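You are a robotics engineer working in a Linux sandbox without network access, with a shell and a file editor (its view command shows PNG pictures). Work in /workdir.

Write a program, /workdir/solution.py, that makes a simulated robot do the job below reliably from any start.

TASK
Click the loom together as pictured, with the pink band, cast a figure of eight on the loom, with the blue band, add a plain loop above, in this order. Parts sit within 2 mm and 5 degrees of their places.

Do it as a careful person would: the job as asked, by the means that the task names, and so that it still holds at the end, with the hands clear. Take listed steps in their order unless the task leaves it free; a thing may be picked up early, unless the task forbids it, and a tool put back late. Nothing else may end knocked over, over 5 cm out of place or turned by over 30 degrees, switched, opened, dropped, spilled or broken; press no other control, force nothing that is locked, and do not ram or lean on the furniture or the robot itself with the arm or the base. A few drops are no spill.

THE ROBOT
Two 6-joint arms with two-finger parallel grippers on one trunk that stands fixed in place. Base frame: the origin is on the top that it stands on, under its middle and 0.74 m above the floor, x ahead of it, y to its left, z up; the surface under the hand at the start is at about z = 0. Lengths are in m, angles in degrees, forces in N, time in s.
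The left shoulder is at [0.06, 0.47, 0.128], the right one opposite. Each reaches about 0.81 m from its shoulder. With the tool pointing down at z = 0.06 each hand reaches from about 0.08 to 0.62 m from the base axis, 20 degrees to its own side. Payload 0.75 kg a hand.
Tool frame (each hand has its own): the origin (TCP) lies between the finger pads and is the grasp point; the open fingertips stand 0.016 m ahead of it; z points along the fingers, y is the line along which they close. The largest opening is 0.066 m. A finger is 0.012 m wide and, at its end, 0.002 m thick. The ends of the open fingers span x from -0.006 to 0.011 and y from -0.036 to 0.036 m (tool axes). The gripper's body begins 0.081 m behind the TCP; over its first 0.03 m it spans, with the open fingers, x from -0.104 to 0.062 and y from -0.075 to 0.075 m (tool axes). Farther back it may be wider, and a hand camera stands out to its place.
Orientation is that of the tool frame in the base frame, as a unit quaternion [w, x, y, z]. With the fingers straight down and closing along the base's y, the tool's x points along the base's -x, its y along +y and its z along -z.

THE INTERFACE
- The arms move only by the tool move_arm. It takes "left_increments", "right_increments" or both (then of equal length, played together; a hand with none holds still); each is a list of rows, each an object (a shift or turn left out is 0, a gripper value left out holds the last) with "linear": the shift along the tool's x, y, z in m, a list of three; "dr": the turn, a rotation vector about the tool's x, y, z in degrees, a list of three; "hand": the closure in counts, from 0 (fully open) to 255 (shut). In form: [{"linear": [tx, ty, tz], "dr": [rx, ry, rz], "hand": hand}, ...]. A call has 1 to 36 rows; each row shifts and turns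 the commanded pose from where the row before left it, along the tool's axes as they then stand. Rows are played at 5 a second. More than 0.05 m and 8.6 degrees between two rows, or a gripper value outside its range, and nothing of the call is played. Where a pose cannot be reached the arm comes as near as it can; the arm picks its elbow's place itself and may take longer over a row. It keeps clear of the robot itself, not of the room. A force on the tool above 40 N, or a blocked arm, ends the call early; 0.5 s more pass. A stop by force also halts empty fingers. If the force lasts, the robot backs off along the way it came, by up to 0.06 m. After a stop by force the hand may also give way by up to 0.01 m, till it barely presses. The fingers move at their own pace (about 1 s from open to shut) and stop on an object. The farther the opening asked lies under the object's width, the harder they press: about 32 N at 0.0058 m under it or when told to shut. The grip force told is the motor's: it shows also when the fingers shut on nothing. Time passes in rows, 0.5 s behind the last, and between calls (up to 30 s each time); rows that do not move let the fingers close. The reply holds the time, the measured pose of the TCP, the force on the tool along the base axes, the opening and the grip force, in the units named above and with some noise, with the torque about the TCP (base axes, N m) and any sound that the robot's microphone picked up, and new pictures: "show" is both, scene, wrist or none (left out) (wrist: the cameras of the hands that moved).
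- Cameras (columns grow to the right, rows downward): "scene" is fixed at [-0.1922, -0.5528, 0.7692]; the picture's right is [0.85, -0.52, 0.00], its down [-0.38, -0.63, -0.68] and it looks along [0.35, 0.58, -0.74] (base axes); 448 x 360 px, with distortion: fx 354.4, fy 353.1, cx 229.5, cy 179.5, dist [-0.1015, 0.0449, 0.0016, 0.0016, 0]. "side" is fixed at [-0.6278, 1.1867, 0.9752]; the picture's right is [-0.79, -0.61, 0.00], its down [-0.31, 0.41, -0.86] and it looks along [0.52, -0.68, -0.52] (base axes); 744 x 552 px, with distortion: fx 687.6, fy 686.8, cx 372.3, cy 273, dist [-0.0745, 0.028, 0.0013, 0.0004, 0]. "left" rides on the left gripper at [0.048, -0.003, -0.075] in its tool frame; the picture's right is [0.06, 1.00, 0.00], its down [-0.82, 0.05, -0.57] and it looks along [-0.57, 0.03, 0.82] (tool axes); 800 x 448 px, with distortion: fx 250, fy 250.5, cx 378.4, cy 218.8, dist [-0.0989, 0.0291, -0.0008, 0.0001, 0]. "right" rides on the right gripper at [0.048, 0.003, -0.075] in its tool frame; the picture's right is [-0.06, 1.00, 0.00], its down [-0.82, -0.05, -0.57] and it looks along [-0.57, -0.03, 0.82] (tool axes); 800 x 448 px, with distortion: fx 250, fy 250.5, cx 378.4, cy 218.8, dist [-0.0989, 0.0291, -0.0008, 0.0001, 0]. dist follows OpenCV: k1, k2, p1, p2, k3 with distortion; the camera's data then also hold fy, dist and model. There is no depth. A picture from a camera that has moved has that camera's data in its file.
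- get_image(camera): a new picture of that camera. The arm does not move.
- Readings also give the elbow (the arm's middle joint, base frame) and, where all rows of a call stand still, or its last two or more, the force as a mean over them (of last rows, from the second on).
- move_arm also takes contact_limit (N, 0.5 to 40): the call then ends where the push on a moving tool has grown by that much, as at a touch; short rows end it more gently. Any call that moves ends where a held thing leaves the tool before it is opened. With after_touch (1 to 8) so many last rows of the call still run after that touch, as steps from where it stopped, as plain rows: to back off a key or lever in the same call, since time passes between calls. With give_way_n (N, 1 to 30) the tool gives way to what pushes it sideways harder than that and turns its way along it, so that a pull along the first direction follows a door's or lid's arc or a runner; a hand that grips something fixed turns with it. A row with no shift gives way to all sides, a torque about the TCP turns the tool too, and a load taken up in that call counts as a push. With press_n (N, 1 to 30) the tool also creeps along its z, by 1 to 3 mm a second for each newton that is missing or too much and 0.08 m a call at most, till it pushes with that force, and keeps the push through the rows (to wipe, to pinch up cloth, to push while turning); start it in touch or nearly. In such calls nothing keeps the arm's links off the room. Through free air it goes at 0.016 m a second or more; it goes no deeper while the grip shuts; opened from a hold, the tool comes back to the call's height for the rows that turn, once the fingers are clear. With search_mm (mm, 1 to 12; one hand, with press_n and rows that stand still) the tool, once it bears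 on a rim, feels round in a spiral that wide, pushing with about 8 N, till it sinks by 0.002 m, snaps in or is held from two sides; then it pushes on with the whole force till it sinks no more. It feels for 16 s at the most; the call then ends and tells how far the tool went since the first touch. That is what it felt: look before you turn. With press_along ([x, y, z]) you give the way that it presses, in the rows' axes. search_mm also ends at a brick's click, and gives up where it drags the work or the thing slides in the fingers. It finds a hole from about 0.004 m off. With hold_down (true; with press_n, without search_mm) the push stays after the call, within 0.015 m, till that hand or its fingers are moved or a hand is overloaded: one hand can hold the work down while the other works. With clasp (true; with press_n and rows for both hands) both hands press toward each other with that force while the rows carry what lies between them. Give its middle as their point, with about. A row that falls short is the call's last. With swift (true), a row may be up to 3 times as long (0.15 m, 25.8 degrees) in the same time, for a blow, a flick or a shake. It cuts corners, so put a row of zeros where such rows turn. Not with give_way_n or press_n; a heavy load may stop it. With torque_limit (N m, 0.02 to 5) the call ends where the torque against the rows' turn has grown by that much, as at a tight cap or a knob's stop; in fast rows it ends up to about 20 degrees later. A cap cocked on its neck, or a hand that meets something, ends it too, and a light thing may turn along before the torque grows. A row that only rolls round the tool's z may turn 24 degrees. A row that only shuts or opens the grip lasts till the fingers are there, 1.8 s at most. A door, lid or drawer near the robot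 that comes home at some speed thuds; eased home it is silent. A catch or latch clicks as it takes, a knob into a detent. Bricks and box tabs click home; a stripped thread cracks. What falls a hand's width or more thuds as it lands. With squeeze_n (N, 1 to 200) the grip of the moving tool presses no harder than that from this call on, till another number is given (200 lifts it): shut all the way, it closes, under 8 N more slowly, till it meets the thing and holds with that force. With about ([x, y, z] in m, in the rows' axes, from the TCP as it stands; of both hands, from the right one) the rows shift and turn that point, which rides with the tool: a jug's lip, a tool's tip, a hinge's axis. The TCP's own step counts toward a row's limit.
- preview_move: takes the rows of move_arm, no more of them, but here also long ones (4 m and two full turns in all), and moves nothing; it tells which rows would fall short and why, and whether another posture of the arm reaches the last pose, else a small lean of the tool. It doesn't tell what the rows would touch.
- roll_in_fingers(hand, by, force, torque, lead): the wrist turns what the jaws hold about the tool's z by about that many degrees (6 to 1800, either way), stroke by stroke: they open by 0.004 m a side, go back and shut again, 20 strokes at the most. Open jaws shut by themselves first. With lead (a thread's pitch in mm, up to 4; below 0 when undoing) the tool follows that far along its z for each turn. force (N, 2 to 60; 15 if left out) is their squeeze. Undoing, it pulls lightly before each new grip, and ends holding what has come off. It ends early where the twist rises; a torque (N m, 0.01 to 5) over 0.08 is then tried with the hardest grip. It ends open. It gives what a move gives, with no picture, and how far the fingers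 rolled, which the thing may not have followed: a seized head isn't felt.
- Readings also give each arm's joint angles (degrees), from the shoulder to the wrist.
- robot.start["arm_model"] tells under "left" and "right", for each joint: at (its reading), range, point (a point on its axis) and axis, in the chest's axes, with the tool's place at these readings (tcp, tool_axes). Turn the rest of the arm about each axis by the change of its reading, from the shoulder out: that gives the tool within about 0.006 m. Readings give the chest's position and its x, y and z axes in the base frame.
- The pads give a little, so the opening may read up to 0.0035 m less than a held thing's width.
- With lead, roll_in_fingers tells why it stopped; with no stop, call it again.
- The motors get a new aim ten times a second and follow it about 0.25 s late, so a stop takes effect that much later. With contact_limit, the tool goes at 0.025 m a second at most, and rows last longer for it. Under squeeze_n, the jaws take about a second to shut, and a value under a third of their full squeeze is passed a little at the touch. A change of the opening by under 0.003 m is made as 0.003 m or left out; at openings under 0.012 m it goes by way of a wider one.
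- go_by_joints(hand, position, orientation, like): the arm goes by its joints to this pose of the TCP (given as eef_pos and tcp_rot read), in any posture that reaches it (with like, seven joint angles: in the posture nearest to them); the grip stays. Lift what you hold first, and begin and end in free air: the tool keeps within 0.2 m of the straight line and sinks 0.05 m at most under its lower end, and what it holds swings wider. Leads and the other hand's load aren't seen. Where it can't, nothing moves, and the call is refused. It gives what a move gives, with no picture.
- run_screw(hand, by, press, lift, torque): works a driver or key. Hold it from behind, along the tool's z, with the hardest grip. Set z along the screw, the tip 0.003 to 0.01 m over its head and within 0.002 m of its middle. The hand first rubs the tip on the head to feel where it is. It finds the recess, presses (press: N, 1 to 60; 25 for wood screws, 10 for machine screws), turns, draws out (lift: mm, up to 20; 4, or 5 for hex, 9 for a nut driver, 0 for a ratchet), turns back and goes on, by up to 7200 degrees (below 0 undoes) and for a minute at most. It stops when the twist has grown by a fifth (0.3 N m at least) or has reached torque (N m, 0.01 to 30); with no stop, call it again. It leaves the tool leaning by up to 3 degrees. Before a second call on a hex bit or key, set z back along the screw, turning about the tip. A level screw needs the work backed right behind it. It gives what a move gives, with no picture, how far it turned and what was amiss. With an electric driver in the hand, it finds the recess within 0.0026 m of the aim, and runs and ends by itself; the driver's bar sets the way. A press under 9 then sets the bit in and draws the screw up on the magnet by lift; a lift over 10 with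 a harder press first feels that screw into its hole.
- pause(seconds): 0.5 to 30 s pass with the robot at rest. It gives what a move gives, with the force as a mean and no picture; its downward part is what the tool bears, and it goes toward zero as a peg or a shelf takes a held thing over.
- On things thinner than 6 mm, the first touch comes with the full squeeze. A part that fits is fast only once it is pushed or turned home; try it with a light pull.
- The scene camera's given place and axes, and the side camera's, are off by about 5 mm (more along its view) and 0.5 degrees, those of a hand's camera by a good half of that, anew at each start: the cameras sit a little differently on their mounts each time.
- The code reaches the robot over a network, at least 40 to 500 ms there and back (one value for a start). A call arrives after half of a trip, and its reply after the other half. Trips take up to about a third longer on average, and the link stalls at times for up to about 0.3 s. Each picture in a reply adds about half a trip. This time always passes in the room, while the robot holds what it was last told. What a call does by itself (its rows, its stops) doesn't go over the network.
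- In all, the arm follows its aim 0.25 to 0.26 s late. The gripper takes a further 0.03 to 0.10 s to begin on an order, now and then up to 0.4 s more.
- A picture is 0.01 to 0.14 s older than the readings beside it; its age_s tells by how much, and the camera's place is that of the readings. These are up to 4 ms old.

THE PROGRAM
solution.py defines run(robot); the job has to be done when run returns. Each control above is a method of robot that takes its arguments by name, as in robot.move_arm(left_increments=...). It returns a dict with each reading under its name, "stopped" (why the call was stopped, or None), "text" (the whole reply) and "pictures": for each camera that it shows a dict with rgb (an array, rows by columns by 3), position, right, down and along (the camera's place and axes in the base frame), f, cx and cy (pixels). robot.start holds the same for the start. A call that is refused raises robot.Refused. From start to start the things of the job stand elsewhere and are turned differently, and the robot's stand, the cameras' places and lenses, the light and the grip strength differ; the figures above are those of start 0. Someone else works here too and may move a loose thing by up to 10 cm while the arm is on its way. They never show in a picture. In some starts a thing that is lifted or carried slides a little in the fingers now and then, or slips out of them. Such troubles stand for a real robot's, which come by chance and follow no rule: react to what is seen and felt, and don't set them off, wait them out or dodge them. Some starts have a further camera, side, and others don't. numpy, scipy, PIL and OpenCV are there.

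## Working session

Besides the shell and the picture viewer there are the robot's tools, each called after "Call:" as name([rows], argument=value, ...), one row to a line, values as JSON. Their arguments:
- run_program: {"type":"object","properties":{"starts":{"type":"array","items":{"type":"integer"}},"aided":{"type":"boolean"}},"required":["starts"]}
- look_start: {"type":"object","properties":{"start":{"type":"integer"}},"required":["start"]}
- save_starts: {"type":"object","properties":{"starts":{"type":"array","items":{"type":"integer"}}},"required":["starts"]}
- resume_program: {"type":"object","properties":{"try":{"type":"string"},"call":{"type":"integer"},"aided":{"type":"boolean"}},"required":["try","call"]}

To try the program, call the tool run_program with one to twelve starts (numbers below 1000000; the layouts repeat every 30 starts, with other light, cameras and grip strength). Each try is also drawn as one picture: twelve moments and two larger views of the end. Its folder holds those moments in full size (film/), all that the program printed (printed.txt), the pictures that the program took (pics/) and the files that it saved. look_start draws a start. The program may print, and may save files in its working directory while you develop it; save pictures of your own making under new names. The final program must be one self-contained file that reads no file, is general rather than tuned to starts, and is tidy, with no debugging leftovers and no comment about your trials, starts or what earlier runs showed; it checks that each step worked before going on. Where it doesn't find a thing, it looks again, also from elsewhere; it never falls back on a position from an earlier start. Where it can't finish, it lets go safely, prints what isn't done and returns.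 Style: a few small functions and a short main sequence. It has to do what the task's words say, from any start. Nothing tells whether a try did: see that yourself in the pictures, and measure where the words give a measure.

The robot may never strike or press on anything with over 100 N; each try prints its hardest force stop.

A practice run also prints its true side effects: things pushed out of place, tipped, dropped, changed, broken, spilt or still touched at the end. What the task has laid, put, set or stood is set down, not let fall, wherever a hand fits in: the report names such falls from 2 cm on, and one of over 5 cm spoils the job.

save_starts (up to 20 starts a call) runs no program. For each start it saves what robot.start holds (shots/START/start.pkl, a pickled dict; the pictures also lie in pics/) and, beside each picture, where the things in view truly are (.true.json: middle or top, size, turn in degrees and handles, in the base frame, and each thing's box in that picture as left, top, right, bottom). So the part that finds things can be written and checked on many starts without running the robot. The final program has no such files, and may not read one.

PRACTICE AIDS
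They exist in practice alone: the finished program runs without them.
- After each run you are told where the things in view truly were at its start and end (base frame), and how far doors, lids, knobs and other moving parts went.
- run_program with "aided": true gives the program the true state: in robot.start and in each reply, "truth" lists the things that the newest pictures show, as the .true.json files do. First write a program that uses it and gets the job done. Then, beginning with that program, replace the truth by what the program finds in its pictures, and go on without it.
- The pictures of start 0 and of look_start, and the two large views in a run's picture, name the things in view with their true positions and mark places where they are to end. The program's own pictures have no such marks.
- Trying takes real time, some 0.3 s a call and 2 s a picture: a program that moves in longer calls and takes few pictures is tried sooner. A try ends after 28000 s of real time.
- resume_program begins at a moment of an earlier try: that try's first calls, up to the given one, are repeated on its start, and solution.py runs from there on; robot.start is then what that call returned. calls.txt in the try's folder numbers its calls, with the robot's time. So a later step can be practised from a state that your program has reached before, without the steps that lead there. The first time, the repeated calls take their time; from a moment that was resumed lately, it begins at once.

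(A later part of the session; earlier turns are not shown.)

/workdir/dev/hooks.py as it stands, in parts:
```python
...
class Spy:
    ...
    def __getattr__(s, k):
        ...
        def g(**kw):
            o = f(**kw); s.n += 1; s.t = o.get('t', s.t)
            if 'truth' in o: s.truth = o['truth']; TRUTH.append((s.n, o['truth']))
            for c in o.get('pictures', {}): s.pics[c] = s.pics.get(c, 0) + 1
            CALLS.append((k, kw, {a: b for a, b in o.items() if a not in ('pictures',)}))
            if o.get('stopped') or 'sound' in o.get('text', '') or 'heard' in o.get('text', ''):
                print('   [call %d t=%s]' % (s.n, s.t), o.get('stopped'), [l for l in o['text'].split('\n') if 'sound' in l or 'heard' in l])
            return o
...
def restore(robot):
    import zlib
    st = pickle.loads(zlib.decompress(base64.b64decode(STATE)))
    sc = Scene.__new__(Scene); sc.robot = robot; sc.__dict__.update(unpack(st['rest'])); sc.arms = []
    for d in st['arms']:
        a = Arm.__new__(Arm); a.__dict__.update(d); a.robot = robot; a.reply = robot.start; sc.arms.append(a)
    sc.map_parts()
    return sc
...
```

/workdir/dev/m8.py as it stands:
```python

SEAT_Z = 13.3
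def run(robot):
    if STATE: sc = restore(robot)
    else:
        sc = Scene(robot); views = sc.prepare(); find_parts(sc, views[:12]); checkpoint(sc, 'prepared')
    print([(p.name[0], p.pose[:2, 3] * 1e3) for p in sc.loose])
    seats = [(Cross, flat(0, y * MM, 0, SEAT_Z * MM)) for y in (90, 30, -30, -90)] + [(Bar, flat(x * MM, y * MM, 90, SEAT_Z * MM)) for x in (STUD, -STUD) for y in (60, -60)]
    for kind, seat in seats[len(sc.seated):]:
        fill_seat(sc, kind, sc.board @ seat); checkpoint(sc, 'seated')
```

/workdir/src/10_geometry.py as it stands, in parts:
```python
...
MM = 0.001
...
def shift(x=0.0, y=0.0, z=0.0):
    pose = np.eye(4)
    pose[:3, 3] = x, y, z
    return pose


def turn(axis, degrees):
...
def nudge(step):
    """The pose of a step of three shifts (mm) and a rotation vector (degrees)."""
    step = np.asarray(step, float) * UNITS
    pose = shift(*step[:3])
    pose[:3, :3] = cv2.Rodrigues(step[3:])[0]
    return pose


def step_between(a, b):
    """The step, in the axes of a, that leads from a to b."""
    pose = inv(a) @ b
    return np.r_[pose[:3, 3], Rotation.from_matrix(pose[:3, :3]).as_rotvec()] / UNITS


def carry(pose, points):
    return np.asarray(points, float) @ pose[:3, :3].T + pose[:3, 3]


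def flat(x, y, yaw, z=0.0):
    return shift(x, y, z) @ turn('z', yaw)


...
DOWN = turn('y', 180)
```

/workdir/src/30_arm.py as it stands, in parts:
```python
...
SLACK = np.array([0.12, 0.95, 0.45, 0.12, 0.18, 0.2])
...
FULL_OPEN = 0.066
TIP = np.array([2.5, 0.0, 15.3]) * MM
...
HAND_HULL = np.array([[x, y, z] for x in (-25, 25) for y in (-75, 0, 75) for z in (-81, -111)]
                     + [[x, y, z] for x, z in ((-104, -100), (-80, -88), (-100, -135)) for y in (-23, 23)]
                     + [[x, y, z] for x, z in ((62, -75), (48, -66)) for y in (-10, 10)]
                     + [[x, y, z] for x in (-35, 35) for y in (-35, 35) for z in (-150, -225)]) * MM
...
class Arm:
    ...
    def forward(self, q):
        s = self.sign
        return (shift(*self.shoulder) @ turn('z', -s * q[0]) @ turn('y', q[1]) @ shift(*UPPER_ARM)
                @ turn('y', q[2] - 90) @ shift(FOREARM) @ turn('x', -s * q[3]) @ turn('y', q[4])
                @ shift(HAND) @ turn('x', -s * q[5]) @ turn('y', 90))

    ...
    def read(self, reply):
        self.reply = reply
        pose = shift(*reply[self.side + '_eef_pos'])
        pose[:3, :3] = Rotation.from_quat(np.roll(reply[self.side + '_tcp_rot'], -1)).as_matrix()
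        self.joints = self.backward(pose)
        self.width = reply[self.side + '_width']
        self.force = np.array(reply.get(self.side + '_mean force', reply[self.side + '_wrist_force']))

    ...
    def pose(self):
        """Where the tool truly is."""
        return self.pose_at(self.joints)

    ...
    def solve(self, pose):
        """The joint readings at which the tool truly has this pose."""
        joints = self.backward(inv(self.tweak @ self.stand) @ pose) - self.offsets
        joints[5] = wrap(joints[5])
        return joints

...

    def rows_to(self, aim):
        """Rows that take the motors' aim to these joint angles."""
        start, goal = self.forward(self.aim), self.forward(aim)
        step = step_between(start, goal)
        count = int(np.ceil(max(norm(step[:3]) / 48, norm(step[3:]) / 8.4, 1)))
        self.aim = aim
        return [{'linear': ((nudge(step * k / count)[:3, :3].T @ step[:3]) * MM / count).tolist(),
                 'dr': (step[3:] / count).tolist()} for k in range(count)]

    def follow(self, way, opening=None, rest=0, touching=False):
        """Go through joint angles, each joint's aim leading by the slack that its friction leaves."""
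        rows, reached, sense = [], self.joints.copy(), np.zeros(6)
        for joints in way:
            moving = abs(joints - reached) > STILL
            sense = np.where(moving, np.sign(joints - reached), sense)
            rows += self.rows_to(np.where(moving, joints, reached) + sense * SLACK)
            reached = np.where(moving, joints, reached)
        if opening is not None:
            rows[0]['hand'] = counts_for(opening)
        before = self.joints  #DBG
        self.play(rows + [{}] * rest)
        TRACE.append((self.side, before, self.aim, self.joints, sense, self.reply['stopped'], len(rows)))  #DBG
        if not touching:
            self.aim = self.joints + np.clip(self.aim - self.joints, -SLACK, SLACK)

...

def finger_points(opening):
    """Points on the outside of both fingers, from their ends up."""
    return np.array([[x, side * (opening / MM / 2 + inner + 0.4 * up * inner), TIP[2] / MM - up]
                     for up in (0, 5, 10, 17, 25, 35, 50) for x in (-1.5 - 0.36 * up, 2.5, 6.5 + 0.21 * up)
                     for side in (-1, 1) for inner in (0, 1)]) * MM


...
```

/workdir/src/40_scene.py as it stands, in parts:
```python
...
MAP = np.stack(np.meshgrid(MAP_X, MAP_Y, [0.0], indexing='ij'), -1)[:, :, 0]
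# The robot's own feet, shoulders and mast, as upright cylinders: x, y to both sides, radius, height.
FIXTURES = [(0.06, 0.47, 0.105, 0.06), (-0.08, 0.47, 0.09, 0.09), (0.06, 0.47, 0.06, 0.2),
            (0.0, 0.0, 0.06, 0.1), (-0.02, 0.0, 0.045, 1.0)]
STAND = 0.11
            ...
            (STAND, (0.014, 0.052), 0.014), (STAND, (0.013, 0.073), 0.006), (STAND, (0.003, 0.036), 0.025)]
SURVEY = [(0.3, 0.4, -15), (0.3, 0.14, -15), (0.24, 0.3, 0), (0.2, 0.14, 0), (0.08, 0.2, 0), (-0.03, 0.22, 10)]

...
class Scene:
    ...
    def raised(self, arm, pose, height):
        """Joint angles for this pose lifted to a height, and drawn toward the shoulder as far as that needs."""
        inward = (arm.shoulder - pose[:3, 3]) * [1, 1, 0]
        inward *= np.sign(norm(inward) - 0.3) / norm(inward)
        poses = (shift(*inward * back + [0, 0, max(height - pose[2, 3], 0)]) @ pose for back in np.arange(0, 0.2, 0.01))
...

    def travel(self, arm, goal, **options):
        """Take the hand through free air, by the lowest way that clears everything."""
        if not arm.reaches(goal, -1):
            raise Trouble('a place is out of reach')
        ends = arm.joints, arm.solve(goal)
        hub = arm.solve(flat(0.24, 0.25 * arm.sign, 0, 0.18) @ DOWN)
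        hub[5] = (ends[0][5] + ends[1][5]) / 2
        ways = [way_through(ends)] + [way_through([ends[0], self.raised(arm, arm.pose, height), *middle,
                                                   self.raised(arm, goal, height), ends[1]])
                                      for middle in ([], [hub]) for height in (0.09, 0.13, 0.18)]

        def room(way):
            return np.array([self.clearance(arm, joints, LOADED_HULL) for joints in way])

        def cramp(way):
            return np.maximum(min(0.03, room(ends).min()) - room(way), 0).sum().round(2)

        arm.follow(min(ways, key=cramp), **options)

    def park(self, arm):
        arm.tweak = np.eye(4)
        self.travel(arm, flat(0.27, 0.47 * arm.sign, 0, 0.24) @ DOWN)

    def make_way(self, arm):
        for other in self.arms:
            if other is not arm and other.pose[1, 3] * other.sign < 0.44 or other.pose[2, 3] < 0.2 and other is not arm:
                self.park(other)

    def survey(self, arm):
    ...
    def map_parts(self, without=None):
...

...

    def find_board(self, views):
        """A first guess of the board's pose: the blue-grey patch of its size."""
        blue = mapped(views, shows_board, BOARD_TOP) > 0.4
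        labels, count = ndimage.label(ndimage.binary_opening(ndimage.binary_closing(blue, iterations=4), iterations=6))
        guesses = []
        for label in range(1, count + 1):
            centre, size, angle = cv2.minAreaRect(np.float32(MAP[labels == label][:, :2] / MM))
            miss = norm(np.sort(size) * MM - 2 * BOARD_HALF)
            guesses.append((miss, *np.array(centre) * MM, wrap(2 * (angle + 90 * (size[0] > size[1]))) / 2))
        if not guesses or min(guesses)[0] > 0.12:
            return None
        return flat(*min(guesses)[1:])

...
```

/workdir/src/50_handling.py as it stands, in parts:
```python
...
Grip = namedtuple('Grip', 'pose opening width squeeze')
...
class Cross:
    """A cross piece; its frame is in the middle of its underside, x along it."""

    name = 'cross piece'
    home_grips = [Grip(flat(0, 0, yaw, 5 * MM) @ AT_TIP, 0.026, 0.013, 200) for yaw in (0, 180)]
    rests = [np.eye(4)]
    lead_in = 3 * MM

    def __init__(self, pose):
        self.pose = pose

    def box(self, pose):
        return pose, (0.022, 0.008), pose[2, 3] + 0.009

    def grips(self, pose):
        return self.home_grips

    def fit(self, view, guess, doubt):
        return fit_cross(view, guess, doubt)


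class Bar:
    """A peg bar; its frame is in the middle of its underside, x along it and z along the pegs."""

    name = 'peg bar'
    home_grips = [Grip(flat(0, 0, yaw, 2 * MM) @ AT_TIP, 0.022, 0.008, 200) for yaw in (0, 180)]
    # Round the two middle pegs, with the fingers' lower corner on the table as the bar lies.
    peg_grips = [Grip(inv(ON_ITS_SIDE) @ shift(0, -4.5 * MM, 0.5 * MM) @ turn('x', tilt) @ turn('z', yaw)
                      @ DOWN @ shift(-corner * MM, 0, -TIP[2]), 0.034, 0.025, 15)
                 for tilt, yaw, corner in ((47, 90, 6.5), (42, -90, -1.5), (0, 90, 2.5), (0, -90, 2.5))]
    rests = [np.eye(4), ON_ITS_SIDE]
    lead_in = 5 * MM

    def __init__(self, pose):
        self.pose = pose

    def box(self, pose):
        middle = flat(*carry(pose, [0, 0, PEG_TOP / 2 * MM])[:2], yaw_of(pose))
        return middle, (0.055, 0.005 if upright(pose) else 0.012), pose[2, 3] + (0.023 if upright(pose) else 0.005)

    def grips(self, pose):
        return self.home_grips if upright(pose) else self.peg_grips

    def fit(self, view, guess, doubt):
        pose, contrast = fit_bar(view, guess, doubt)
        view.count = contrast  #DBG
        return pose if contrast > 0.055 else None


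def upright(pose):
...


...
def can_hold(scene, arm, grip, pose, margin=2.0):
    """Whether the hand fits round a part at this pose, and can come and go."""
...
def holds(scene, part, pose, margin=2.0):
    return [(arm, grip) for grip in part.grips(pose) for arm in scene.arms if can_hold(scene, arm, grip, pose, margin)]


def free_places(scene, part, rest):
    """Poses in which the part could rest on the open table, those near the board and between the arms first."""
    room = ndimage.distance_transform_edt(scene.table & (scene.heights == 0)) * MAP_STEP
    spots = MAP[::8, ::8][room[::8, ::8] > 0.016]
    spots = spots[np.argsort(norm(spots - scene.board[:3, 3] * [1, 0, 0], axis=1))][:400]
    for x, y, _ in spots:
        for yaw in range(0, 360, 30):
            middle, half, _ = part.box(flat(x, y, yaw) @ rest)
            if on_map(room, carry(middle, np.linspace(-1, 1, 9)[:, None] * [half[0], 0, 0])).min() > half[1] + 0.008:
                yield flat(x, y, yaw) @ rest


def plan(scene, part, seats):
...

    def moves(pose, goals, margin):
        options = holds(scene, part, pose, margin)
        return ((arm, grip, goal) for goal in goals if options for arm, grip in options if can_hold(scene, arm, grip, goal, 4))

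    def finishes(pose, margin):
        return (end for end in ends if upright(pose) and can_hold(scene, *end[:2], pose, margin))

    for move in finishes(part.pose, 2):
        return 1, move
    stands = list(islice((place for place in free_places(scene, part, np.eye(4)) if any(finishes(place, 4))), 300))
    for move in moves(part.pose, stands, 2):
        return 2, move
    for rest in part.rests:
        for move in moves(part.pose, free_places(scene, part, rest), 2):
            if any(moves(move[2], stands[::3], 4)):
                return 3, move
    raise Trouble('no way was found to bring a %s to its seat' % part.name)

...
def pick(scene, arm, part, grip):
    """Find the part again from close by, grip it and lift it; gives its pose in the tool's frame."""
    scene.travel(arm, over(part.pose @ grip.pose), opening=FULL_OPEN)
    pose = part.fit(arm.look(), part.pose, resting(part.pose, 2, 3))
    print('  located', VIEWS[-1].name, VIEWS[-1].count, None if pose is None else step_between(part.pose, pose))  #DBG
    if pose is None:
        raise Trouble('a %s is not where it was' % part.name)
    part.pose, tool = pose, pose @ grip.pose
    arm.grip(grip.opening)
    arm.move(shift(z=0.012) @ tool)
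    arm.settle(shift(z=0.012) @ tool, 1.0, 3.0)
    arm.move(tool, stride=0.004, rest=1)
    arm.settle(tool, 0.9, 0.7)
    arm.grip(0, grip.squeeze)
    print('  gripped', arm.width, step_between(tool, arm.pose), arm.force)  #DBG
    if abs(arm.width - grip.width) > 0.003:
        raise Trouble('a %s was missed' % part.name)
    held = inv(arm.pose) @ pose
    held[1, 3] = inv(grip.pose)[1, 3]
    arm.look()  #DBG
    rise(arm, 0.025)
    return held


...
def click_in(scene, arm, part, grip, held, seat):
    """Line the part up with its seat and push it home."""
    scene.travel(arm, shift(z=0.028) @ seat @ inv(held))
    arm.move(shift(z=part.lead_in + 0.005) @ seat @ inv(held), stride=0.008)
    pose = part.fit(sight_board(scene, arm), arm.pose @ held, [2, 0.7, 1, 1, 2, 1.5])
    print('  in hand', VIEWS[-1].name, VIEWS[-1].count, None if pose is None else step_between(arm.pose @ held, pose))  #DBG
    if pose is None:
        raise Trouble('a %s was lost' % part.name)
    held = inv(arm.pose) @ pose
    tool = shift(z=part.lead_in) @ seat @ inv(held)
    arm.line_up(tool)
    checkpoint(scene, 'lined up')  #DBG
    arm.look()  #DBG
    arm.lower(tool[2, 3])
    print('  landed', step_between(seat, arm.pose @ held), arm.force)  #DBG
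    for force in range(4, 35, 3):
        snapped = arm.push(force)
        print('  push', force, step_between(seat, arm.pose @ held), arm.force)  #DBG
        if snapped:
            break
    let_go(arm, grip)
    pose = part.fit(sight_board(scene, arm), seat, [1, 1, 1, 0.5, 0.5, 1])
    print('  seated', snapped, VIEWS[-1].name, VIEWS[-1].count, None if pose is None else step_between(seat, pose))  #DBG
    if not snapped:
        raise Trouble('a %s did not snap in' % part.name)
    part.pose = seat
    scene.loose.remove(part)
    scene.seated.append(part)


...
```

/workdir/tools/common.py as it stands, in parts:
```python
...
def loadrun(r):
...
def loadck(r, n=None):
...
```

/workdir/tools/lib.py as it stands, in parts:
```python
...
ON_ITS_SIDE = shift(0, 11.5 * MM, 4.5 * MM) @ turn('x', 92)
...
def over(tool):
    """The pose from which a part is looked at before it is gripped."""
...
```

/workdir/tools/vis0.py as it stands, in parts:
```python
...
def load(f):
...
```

```bash
cd /workdir; grep -E "snap|seated|in hand|landed|cross piece|gripped" runs/018_start0/printed.txt | cut -c1-150 | head -24; cd tools; cat > t34.py <<'E'
from common import *
log,V=loadrun('018_start0'); sc=loadck('018_start0'); a=sc.arms[1]
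k,kw,o=log['calls'][-1]; print(o['right_joint angles'],o['right_eef_pos'],o['right_tcp_rot'],len(kw['right_increments']),o['right_wrist_force'])
print([ (x['right_joint angles']) for _,_,x in log['calls'][-2:]])
print(log['calls'][-1][2]['text'][:300])
p=[p for p in sc.loose if isinstance(p,Cross)][0]
for g in p.home_grips: print(a.solve(p.pose@g.pose),a.solve(over(p.pose@g.pose)),(p.pose@g.pose)[:3,0])
import pickle
print(pickle.load(open('../shots/0/start.pkl','rb'))['arm_model']['right'])
E
python3 t34.py
```

```text
cross piece 1 right [ 257.39 -109.88] -> [183.68  62.27] -0.0 tilt 0.0
  gripped 0.0128 [-0.18  0.09 -0.52  0.43  0.08  0.26] [0.98 1.27 1.76]
  in hand r18 109 [ 0.23 -0.   -0.65 -0.79  0.69 -0.18]
  landed [ 0.05  0.19  2.1  -0.21 -0.02 -0.14] [ 1.27  4.74 -0.41]
   [call 91 t=197.0] None ['heard: snap']
  seated True r20 217 [-0.33  0.28  0.95 -0.49  0.96 -0.4 ]
  ck seated 96
cross piece 1 right [ 251.92 -189.26] -> [183.61   2.27] -0.0 tilt 0.0
  gripped 0.0128 [ 0.39 -0.42 -0.71 -0.16 -0.14  0.06] [-0.9  -1.68 -0.15]
  in hand r23 113 [-0.14  0.02 -1.32 -0.12  0.69 -0.07]
  landed [-0.2   0.21  1.18 -0.41  0.95 -0.28] [1.26 3.05 0.27]
   [call 118 t=241.9] None ['heard: snap']
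  seated True r25 222 [-0.1   0.14  0.5  -0.42  0.9  -0.38]
  ck seated 123
cross piece 1 right [350.76 -38.32] -> [183.55 -57.73] -0.0 tilt 0.0
  gripped 0.0128 [ 0.3  -0.1   0.32 -0.11 -0.39 -0.13] [2.48 3.17 3.01]
  in hand r28 112 [-0.14 -0.05 -1.41 -0.53  0.65 -0.14]
  landed [-0.32 -0.36  2.69 -0.53  0.64 -0.03] [ 0.28 -0.01  1.12]
   [call 148 t=282.6] None ['heard: snap']
  seated True r30 223 [-0.16  0.21  0.41 -0.18  0.99  0.06]
  ck seated 152
cross piece 1 right [  61.37 -321.75] -> [ 183.48 -117.73] -0.0 tilt 0.0
    fill_seat(sc, kind, sc.board @ seat); checkpoint(sc, 'seated')
[92.7, -26.8, 0.0, 149.0, -3.3, 55.3, -48.1] [0.0607, -0.2889, 0.0636] [-0.029, 0.947, -0.32, 0.014] 21 [0.6, -3.7, -1.6]
[[74.4, 19.8, 0.0, 95.4, -3.3, 63.8, 74.0], [92.7, -26.8, 0.0, 149.0, -3.3, 55.3, -48.1]]
t: 292.2
left_eef_pos: [0.2639, 0.4707, 0.239]
left_tcp_rot: [0.004, 0.0, 1.0, -0.011]
left_wrist_force: [-0.6, 0.3, 0.3]
left_wrist_torque: [0.04, 0.03, -0.01]
left_width: 0.0659
left_finger_force: 0.0
left_joint angles: [-1.5, -29.7, 0.0, 115.8, 1.3, 93.5, -1.5]
left_elbow: [-0.037, 0.467, 0.4179]
[ 91.54 -24.51 157.55  -2.67  45.68 -61.11] [ 94.72 -29.35 153.32  -2.73  54.73 -57.83] [ 0.88 -0.47 -0.  ]
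[ 89.83 -25.07 157.94  -2.68  45.86 117.19] [ 86.17 -32.29 155.11  -2.78  55.95 113.65] [-0.88  0.47  0.  ]
{'at': [53.88, 27.08, 0.0, 54.62, 0.04, 99.25, 53.71], 'range': [[-175.0, 175.0], [-104.0, 70.0], [0.0, 0.0], [2.0, 178.0], [-175.0, 175.0], [-105.0, 126.0], [-175.0, 175.0]], 'point': [[0.06, -0.47, -0.048], [0.06, -0.47, 0.0], [0.06, -0.47, 0.0], [0.1718, -0.3169, 0.2401], [0.2884, -0.157, 0.2689], [0.3467, -0.0771, 0.2834], [0.3457, -0.0784, 0.1786]], 'axis': [[0.0, 0.0, 1.0], [-0.8078, 0.5895, 0.0], [0.0, 0.0, 0.0], [-0.8078, 0.5895, 0.0], [0.5833, 0.7993, 0.1444], [-0.8078, 0.5894, 0.0007], [-0.0102, -0.0129, -0.9999]], 'slides': [False, False, False, False, False, False, False], 'tcp': [0.3448, -0.0797, 0.0837], 'tool_axes': [[-1.0, -0.0021, 0.0095], [-0.0023, 0.9999, -0.0129], [-0.0095, -0.0129, -0.9999]]}
```

View /workdir/runs/018_start0/film.png

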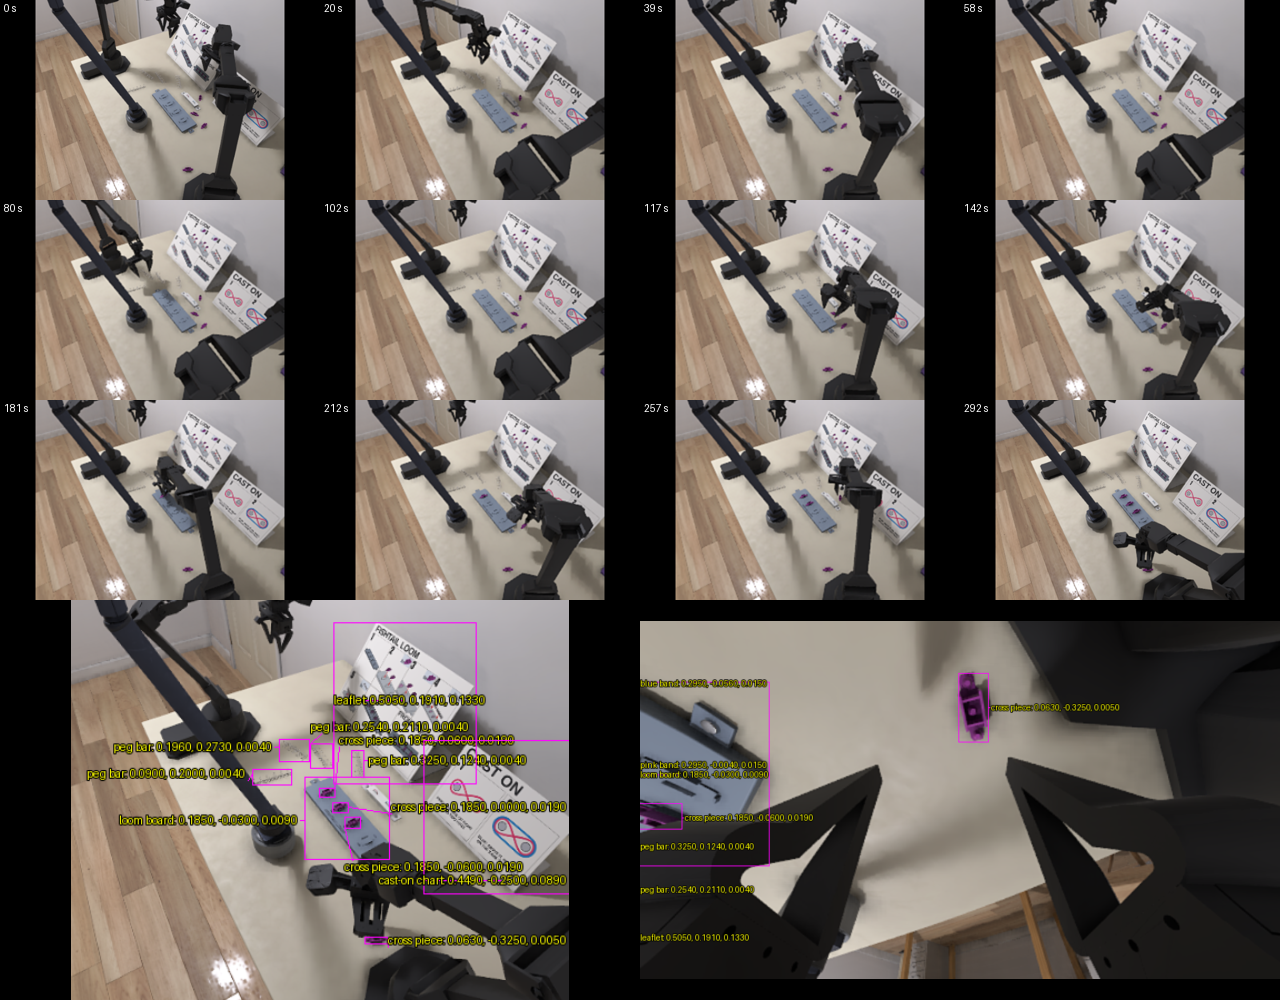

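```bash
cd /workdir; cat > dev/m9.py <<'E'

def rows_between(P, Q, n):
    step = step_between(P, Q)
    return [{'linear': ((nudge(step * k / n)[:3, :3].T @ step[:3]) * MM / n).tolist(), 'dr': (step[3:] / n).tolist()} for k in range(n)]
def run(robot):
    sc = restore(robot); a = sc.arms[1]
    EXTRA['pv'] = []
    def probe(P, Q, tag):
        C = a.forward(a.aim)
        rows = rows_between(C, P, 4) + rows_between(P, Q, 32)
        o = robot.preview_move(right_increments=rows)
        EXTRA['pv'].append((tag, P, Q, o['text']))
        return o['text']
    sc.travel(a, flat(0.15, -0.22, 0, 0.1) @ DOWN)
    n = 0
    for z in (0.02, 0.05, 0.09):
        for tilt in (0, 15, 30):
            for yaw in range(-60, 271, 30):
                T = turn('x', -tilt) @ turn('z', yaw) @ DOWN
                t = probe(shift(0.06, -0.47 + 0.26, z) @ T, shift(0.06, -0.47 + 0.1, z) @ T, ('base', z, tilt, yaw))
                if n < 3: print(t[:700]); n += 1
    for z in (0.02, 0.05):
        for ang in (0, -45, -90, -135):
            for yaw in range(-60, 271, 30):
                d = np.array([np.cos(np.radians(ang)), np.sin(np.radians(ang))])
                probe(flat(*d * 0.21, yaw, z) @ DOWN, flat(*d * 0.05, yaw, z) @ DOWN, ('mast', z, ang, yaw))
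E
python3 tools/build.py dev dev/m9.py runs/018_start0/ck_152.pkl
```

```text
(no output)
```

Call:
resume_program(try="018_start0", call=152)

```text
start 0: the program ran to its end; ended at 304 s after 205 calls; force stops 0; side effects: none; picture: runs/019_start0/film.png
truly, at the start (base frame, m): cross piece middle [0.259, -0.112, 0.005], turned -147.0 degrees; cross piece middle [0.063, -0.325, 0.005], turned 63.0 degrees; cross piece middle [0.353, -0.039, 0.005], turned -43.0 degrees; cross piece middle [0.254, -0.192, 0.005], turned 102.0 degrees; peg bar middle [0.09, 0.2, 0.004], turned 172.0 degrees; peg bar middle [0.325, 0.124, 0.004], turned -117.0 degrees; peg bar middle [0.196, 0.273, 0.004], turned -77.0 degrees; peg bar middle [0.254, 0.211, 0.004], turned 84.0 degrees; loom board middle [0.185, -0.03, 0.009], turned -90.0 degrees; cast-on chart middle [0.449, -0.25, 0.089], turned -90.0 degrees; leaflet middle [0.505, 0.191, 0.133], turned -93.0 degrees
truly, at the end (base frame, m): cross piece middle [0.185, 0.06, 0.019], turned 90.0 degrees; cross piece middle [0.063, -0.325, 0.005], turned 63.0 degrees; cross piece middle [0.185, -0.06, 0.019], turned -90.0 degrees; cross piece middle [0.185, 0.0, 0.019], turned -90.0 degrees; peg bar middle [0.09, 0.2, 0.004], turned 172.0 degrees; peg bar middle [0.325, 0.124, 0.004], turned -117.0 degrees; peg bar middle [0.196, 0.273, 0.004], turned -77.0 degrees; peg bar middle [0.254, 0.211, 0.004], turned 84.0 degrees; loom board middle [0.185, -0.03, 0.009], turned -90.0 degrees; cast-on chart middle [0.449, -0.25, 0.089], turned -90.0 degrees; leaflet middle [0.505, 0.191, 0.133], turned -93.0 degrees
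right hand would fall short: row 27, 28, 29, 30, 31, 32, 33, 34, 35, 36 (row 27: the arm would meet the robot's body; short by 0.007 m and 0.0 degrees; no clear posture reaches the last pose from here)
right hand would fall short: row 27, 28, 29, 30, 31, 32, 33, 34, 35, 36 (row 27: the arm would meet the robot's body; short by 0.005 m and 0.0 degrees; no clear posture reaches the last pose from here)
right hand would fall short: row 27, 28, 29, 30, 31, 32, 33, 34, 35, 36 (row 27: the arm would meet the robot's body; short by 0.005 m and 0.0 degrees; no clear posture reaches the last pose from here)
cpu 1
```

```bash
cd /workdir/tools; cat > t35.py <<'E'
from common import *
import re, collections
log,V=loadrun('019_start0')
T=collections.defaultdict(list); why=collections.Counter()
for tag,P,Q,t in log['extra']['pv']:
    m=re.search(r'short: row ([\d, ]+) \(row \d+: ([^;]*)',t)
    if m:
        rows=[int(x) for x in m.group(1).split(',')]; why[m.group(2)]+=1
        k=36
        while k in rows: k-=1
        r=(260 if tag[0]=='base' else 210)-5*(k-4)
        T[tag[:3]].append('%3d%s'%(r,'*' if min(rows)<=4 else ' '))
    else: T[tag[:3]].append(' ok ')
print(why); print(' '*20,' '.join('%3d '%y for y in range(-60,271,30)))
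for k,v in T.items(): print('%-20s'%str(k),' '.join(v))
E
python3 t35.py
```

```text
Counter({"the arm would meet the robot's body": 152, 'joint 6 at its end (1 is at the shoulder)': 52})
                     -60  -30    0   30   60   90  120  150  180  210  240  270 
('base', 0.02, 0)    150  150  150  155  140  135  155  155  150  270* 265* 265*
('base', 0.02, 15)   140  140  135  140  130  120  140  140  135  270* 270* 265*
('base', 0.02, 30)   125  130  125  130  120  115  130  130  125  270* 270* 265*
('base', 0.05, 0)    145  150  145  145  130  130  145  150  145  270* 265* 265*
('base', 0.05, 15)   135  135  135  135  125  120  135  135  135  270* 270* 265*
('base', 0.05, 30)   125  130  130  130  125  125  130  130  130  270* 270* 265*
('base', 0.09, 0)    125  125  130  130  120  120  125  130  125  270* 265* 265*
('base', 0.09, 15)   125  125  125  130  125  120  130  130  125  270* 270* 265*
('base', 0.09, 30)   130  130  130  130  125  125  130  130  130  270* 270* 265*
('mast', 0.02, 0)     85   75   75   75   85   90   85   75  115  220* 215*  90 
('mast', 0.02, -45)   70   80   80   90   95   85  110  120   80  220* 215* 115 
('mast', 0.02, -90)   80   90   95   95   80  135  120   90   95  220* 220* 215*
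('mast', 0.02, -135) 100* 105   85  130  150   90  105  105   85  225* 220* 220*
('mast', 0.05, 0)     70   65   65   65   70   80   70   60  105  220* 215*  90 
('mast', 0.05, -45)   65   70   70   80   85   70   90  110   65  220* 215* 115 
('mast', 0.05, -90)   80   75   95   95   65  130  125   75   95  220* 220* 215*
('mast', 0.05, -135) 100* 110   95  120  155  110  105  110   90  225* 220* 220*
```

```bash
cd /workdir
python3 - <<'E'
p='/workdir/src/30_arm.py'; s=open(p).read()
a=s.index('    def rows_to'); b=s.index('    def follow')
s=s[:a]+'''    def rows_to(self, aim):
        """Rows that take the motors' aim to these joint angles."""
        step = step_between(self.forward(self.aim), self.forward(aim))
        self.aim = aim
        return rows_for(step, int(np.ceil(max(norm(step[:3]) / 48, norm(step[3:]) / 8.4, 1))))

    def may_go(self, stops):
        """Whether the robot lets the arm go through these joint angles, with their slack, past its own body."""
        stops = [self.aim, *stops] + [stops[-1] + SLACK * [0, lean, 1, 0, 0, 0] for lean in (-1, 1)]
        poses = [self.forward(a + share * (b - a)) for a, b in zip(stops, stops[1:]) for share in (0, 0.25, 0.5, 0.75)]
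        rows = [rows_for(step_between(a, b), 1)[0] for a, b in zip(poses, poses[1:] + [self.forward(stops[-1])])]
        return 'fall short' not in self.robot.preview_move(**{self.side + '_increments': rows})['text']

'''+s[b:]
s=s.replace('''def finger_points''','''def rows_for(step, count):
    return [{'linear': ((nudge(step * k / count)[:3, :3].T @ step[:3]) * MM / count).tolist(),
             'dr': (step[3:] / count).tolist()} for k in range(count)]


def finger_points''')
open(p,'w').write(s)

p='/workdir/src/40_scene.py'; s=open(p).read()
s=s.replace('''FIXTURES = [(0.06, 0.47, 0.105, 0.06), (-0.08, 0.47, 0.09, 0.09), (0.06, 0.47, 0.06, 0.2),
            (0.0, 0.0, 0.06, 0.1), (-0.02, 0.0, 0.045, 1.0)]''','''FIXTURES = [(0.06, 0.47, 0.105, 0.04), (-0.08, 0.47, 0.09, 0.09), (0.06, 0.47, 0.06, 0.2),
            (0.0, 0.0, 0.057, 0.085), (-0.025, 0.0, 0.03, 1.0), (-0.065, 0.0, 0.03, 1.0), (-0.105, 0.0, 0.03, 1.0)]''')
s=s.replace('''    def make_way(self, arm):
        for other in self.arms:
            if other is not arm and other.pose[1, 3] * other.sign < 0.44 or other.pose[2, 3] < 0.2 and other is not arm:
                self.park(other)
''','''    def make_way(self, arm):
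        other = self.arms[arm.sign > 0]
        if norm(other.pose[:3, 3] - np.array(PARK) * [1, other.sign, 1]) > 0.03:
            self.park(other)
''')
s=s.replace("self.travel(arm, flat(0.27, 0.47 * arm.sign, 0, 0.24) @ DOWN)","self.travel(arm, shift(*np.array(PARK) * [1, arm.sign, 1]) @ DOWN)")
s=s.replace("SURVEY = ","PARK, HUB = (0.27, 0.47, 0.24), (0.24, 0.25, 0.18)\nSURVEY = ")
s=s.replace("hub = arm.solve(flat(0.24, 0.25 * arm.sign, 0, 0.18) @ DOWN)","hub = arm.solve(shift(*np.array(HUB) * [1, arm.sign, 1]) @ DOWN)")
s=s.replace('''    def find_board''','''    def permits(self, arm, poses):
        """Whether the robot's own guard lets the tool take these poses, one after the other."""
        near = poses[-1][:3, 3]
        if norm((near - arm.shoulder)[:2]) > 0.24 and norm(near[:2]) > 0.2:
            return True
        hub = arm.solve(shift(*np.array(HUB) * [1, arm.sign, 1]) @ DOWN)
        return arm.may_go([hub, self.raised(arm, poses[0], 0.13)] + [arm.solve(pose) for pose in poses])

    def find_board''')
open(p,'w').write(s)

p='/workdir/src/50_handling.py'; s=open(p).read()
a=s.index('AT_TIP'); b=s.index('    rests = [np.eye(4)]\n')
s=s[:a]+'''

def reach_down(lean, yaw):
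    """The tool's pose round the lowest point of its fingertips, leaning about the line along which they close."""
    corner = TIP + [np.sign(lean) * 4 * MM, 0, 0]
    return turn('z', yaw) @ turn('y', -lean) @ DOWN @ shift(*-corner)


class Cross:
    """A cross piece; its frame is in the middle of its underside, x along it."""

    name = 'cross piece'
    home_grips = [Grip(shift(z=5.5 * MM) @ reach_down(0, yaw), 0.026, 0.013, 200) for yaw in (0, 180)]
    spare_grips = [Grip(shift(z=1.5 * MM) @ reach_down(lean, yaw + way), opening, width, 15)
                   for lean in (0, 30, -30) for way, opening, width in ((0, 0.024, 0.013), (90, 0.05, 0.039)) for yaw in (0, 180)]
'''+s[b:]
s=s.replace('''        return self.home_grips

    def fit(self, view, guess, doubt):
        return fit_cross''','''        return self.home_grips + self.spare_grips

    def fit(self, view, guess, doubt):
        return fit_cross''')
a=s.index("    home_grips = [Grip(flat(0, 0, yaw, 2 * MM)"); b=s.index("    rests = [np.eye(4), ON_ITS_SIDE]")
s=s[:a]+'''    home_grips = [Grip(shift(z=2 * MM) @ reach_down(0, yaw), 0.022, 0.008, 200) for yaw in (0, 180)]
    # Round two neighbouring pegs, with the fingers' lowest point on the table as the bar lies.
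    peg_grips = [Grip(inv(ON_ITS_SIDE) @ shift(along * MM, -4.5 * MM, 0.5 * MM) @ reach_down(lean, yaw), 0.034, 0.025, 15)
                 for along in (0, -20, 20, -40, 40) for lean, yaw in ((47, 90), (-42, -90), (0, 90), (0, -90))]
'''+s[b:]
s=s.replace('''    def moves(pose, goals, margin):
        options = holds(scene, part, pose, margin)
        return ((arm, grip, goal) for goal in goals if options for arm, grip in options if can_hold(scene, arm, grip, goal, 4))

    def finishes(pose, margin):
        return (end for end in ends if upright(pose) and can_hold(scene, *end[:2], pose, margin))

    for move in finishes(part.pose, 2):
        return 1, move
    stands = list(islice((place for place in free_places(scene, part, np.eye(4)) if any(finishes(place, 4))), 300))
    for move in moves(part.pose, stands, 2):
        return 2, move
    for rest in part.rests:
        for move in moves(part.pose, free_places(scene, part, rest), 2):
            if any(moves(move[2], stands[::3], 4)):
                return 3, move
''','''    def permitted(arm, grip, pose):
        return scene.permits(arm, [over(pose @ grip.pose), pose @ grip.pose])

    def moves(options, goals):
        return ((arm, grip, goal) for goal in goals for arm, grip in options if can_hold(scene, arm, grip, goal, 4))

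    def finishes(pose, margin):
        return (end for end in ends if upright(pose) and can_hold(scene, *end[:2], pose, margin))

    for arm, grip, seat in finishes(part.pose, 2):
        if permitted(arm, grip, part.pose) and permitted(arm, grip, seat):
            return 1, (arm, grip, seat)
    first = list(islice((hold for hold in holds(scene, part, part.pose) if permitted(*hold, part.pose)), 4))
    stands = list(islice((place for place in free_places(scene, part, np.eye(4)) if any(finishes(place, 4))), 300))
    for move in moves(first, stands):
        if permitted(*move):
            return 2, move
    for rest in part.rests if first else []:
        for move in moves(first, free_places(scene, part, rest)):
            if any(moves(list(islice(holds(scene, part, move[2], 4), 4)), stands[::3])) and permitted(*move):
                return 3, move
''')
s=s.replace('''    return [(arm, grip) for grip in part.grips(pose) for arm in scene.arms if can_hold(scene, arm, grip, pose, margin)]''','''    return ((arm, grip) for grip in part.grips(pose) for arm in scene.arms if can_hold(scene, arm, grip, pose, margin))''')
s=s.replace("    spots = MAP[::8, ::8][room[::8, ::8] > 0.016]\n","    spots = MAP[::8, ::8][(room > 0.016)[::8, ::8] & (norm(MAP[::8, ::8], axis=-1) > 0.1)]\n")
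s=s.replace("over(part.pose @ grip.pose), opening=FULL_OPEN)","over(part.pose @ grip.pose), opening=grip.opening)").replace("    arm.grip(grip.opening)\n    arm.move(shift(z=0.012)","    arm.move(shift(z=0.012)")
s=s.replace("[2, 0.7, 1, 1, 2, 1.5]","[2, 0.7, 0.6, 0.5, 1, 1.5]")
open(p,'w').write(s)
E
sed -i 's/^SEAT_Z = 13.3/SEAT_Z = 13.6/' dev/m8.py
cat >> dev/m8.py <<'E'
def refix(sc):
    """old checkpoint: redo the fixtures"""
    sc.fixed[(MAP[..., 0] < 0.07) & (abs(MAP[..., 1]) < 0.1)] = 0
    for x, y, radius, top in FIXTURES: sc.fixed[np.hypot(MAP[..., 0] - x, abs(MAP[..., 1]) - y) < radius] = top
    sc.map_parts()
E
sed -i 's/if STATE: sc = restore(robot)/if STATE: sc = restore(robot); refix(sc)/' dev/m8.py
sed -i "s/o = f(\*\*kw); s.n += 1;/o = f(**kw); s.n += 1; s.previews = getattr(s, '_p', 0) if 0 else 0;/; s/ s.previews = getattr(s, '_p', 0) if 0 else 0;//" dev/hooks.py
tail -3 runs/019_start0/calls.txt
python3 tools/build.py lib; cd tools; python3 -c "
from common import *
for g in Bar.peg_grips[:4]:
    T=ON_ITS_SIDE@g.pose; print(T[:3,2],T[:3,0],carry(T,[[-.0015,0,TIP[2]],[.0065,0,TIP[2]]]).ravel()*1e3, carry(T,HAND_HULL)[:,2].min(), carry(g.pose,HAND_HULL)[:,2].min())
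"; cd ..; python3 tools/build.py dev dev/m8.py runs/018_start0/ck_152.pkl
```

```text
355 304.0 s preview_move
356 304.0 s preview_move
357 304.1 s preview_move
[ 0.    0.73 -0.68] [-0.   -0.68 -0.73] [ 0.    0.96  6.35  0.   -4.5   0.5 ] 0.021494321473779637 0.01952396376881099
[-0.    0.67 -0.74] [-0.    0.74  0.67] [ 0.   -4.5   0.5  -0.    1.45  5.85] 0.01759871122576061 0.025529750235754916
[ 0.  0. -1.] [-0. -1. -0.] [ 0.  -0.5  0.5 -0.  -8.5  0.5] 0.08179999999999998 -0.0943291838282165
[ 0. -0. -1.] [-0.  1. -0.] [ 0.  -8.5  0.5 -0.  -0.5  0.5] 0.08179999999999998 -0.04648532754075651
```

```bash
cd /workdir && ls && wc -l src/*.py dev/*.py
```

```text
dev
pics
runs
shots
solution.py
src
start0
tools
v
   74 src/10_geometry.py
  155 src/20_view.py
  146 src/25_parts.py
  251 src/30_arm.py
  246 src/40_scene.py
  277 src/50_handling.py
   58 dev/hooks.py
    8 dev/m1.py
   18 dev/m2.py
   19 dev/m3.py
   26 dev/m4.py
   28 dev/m5.py
   42 dev/m6.py
   25 dev/m7.py
   15 dev/m8.py
   26 dev/m9.py
 1414 total
```

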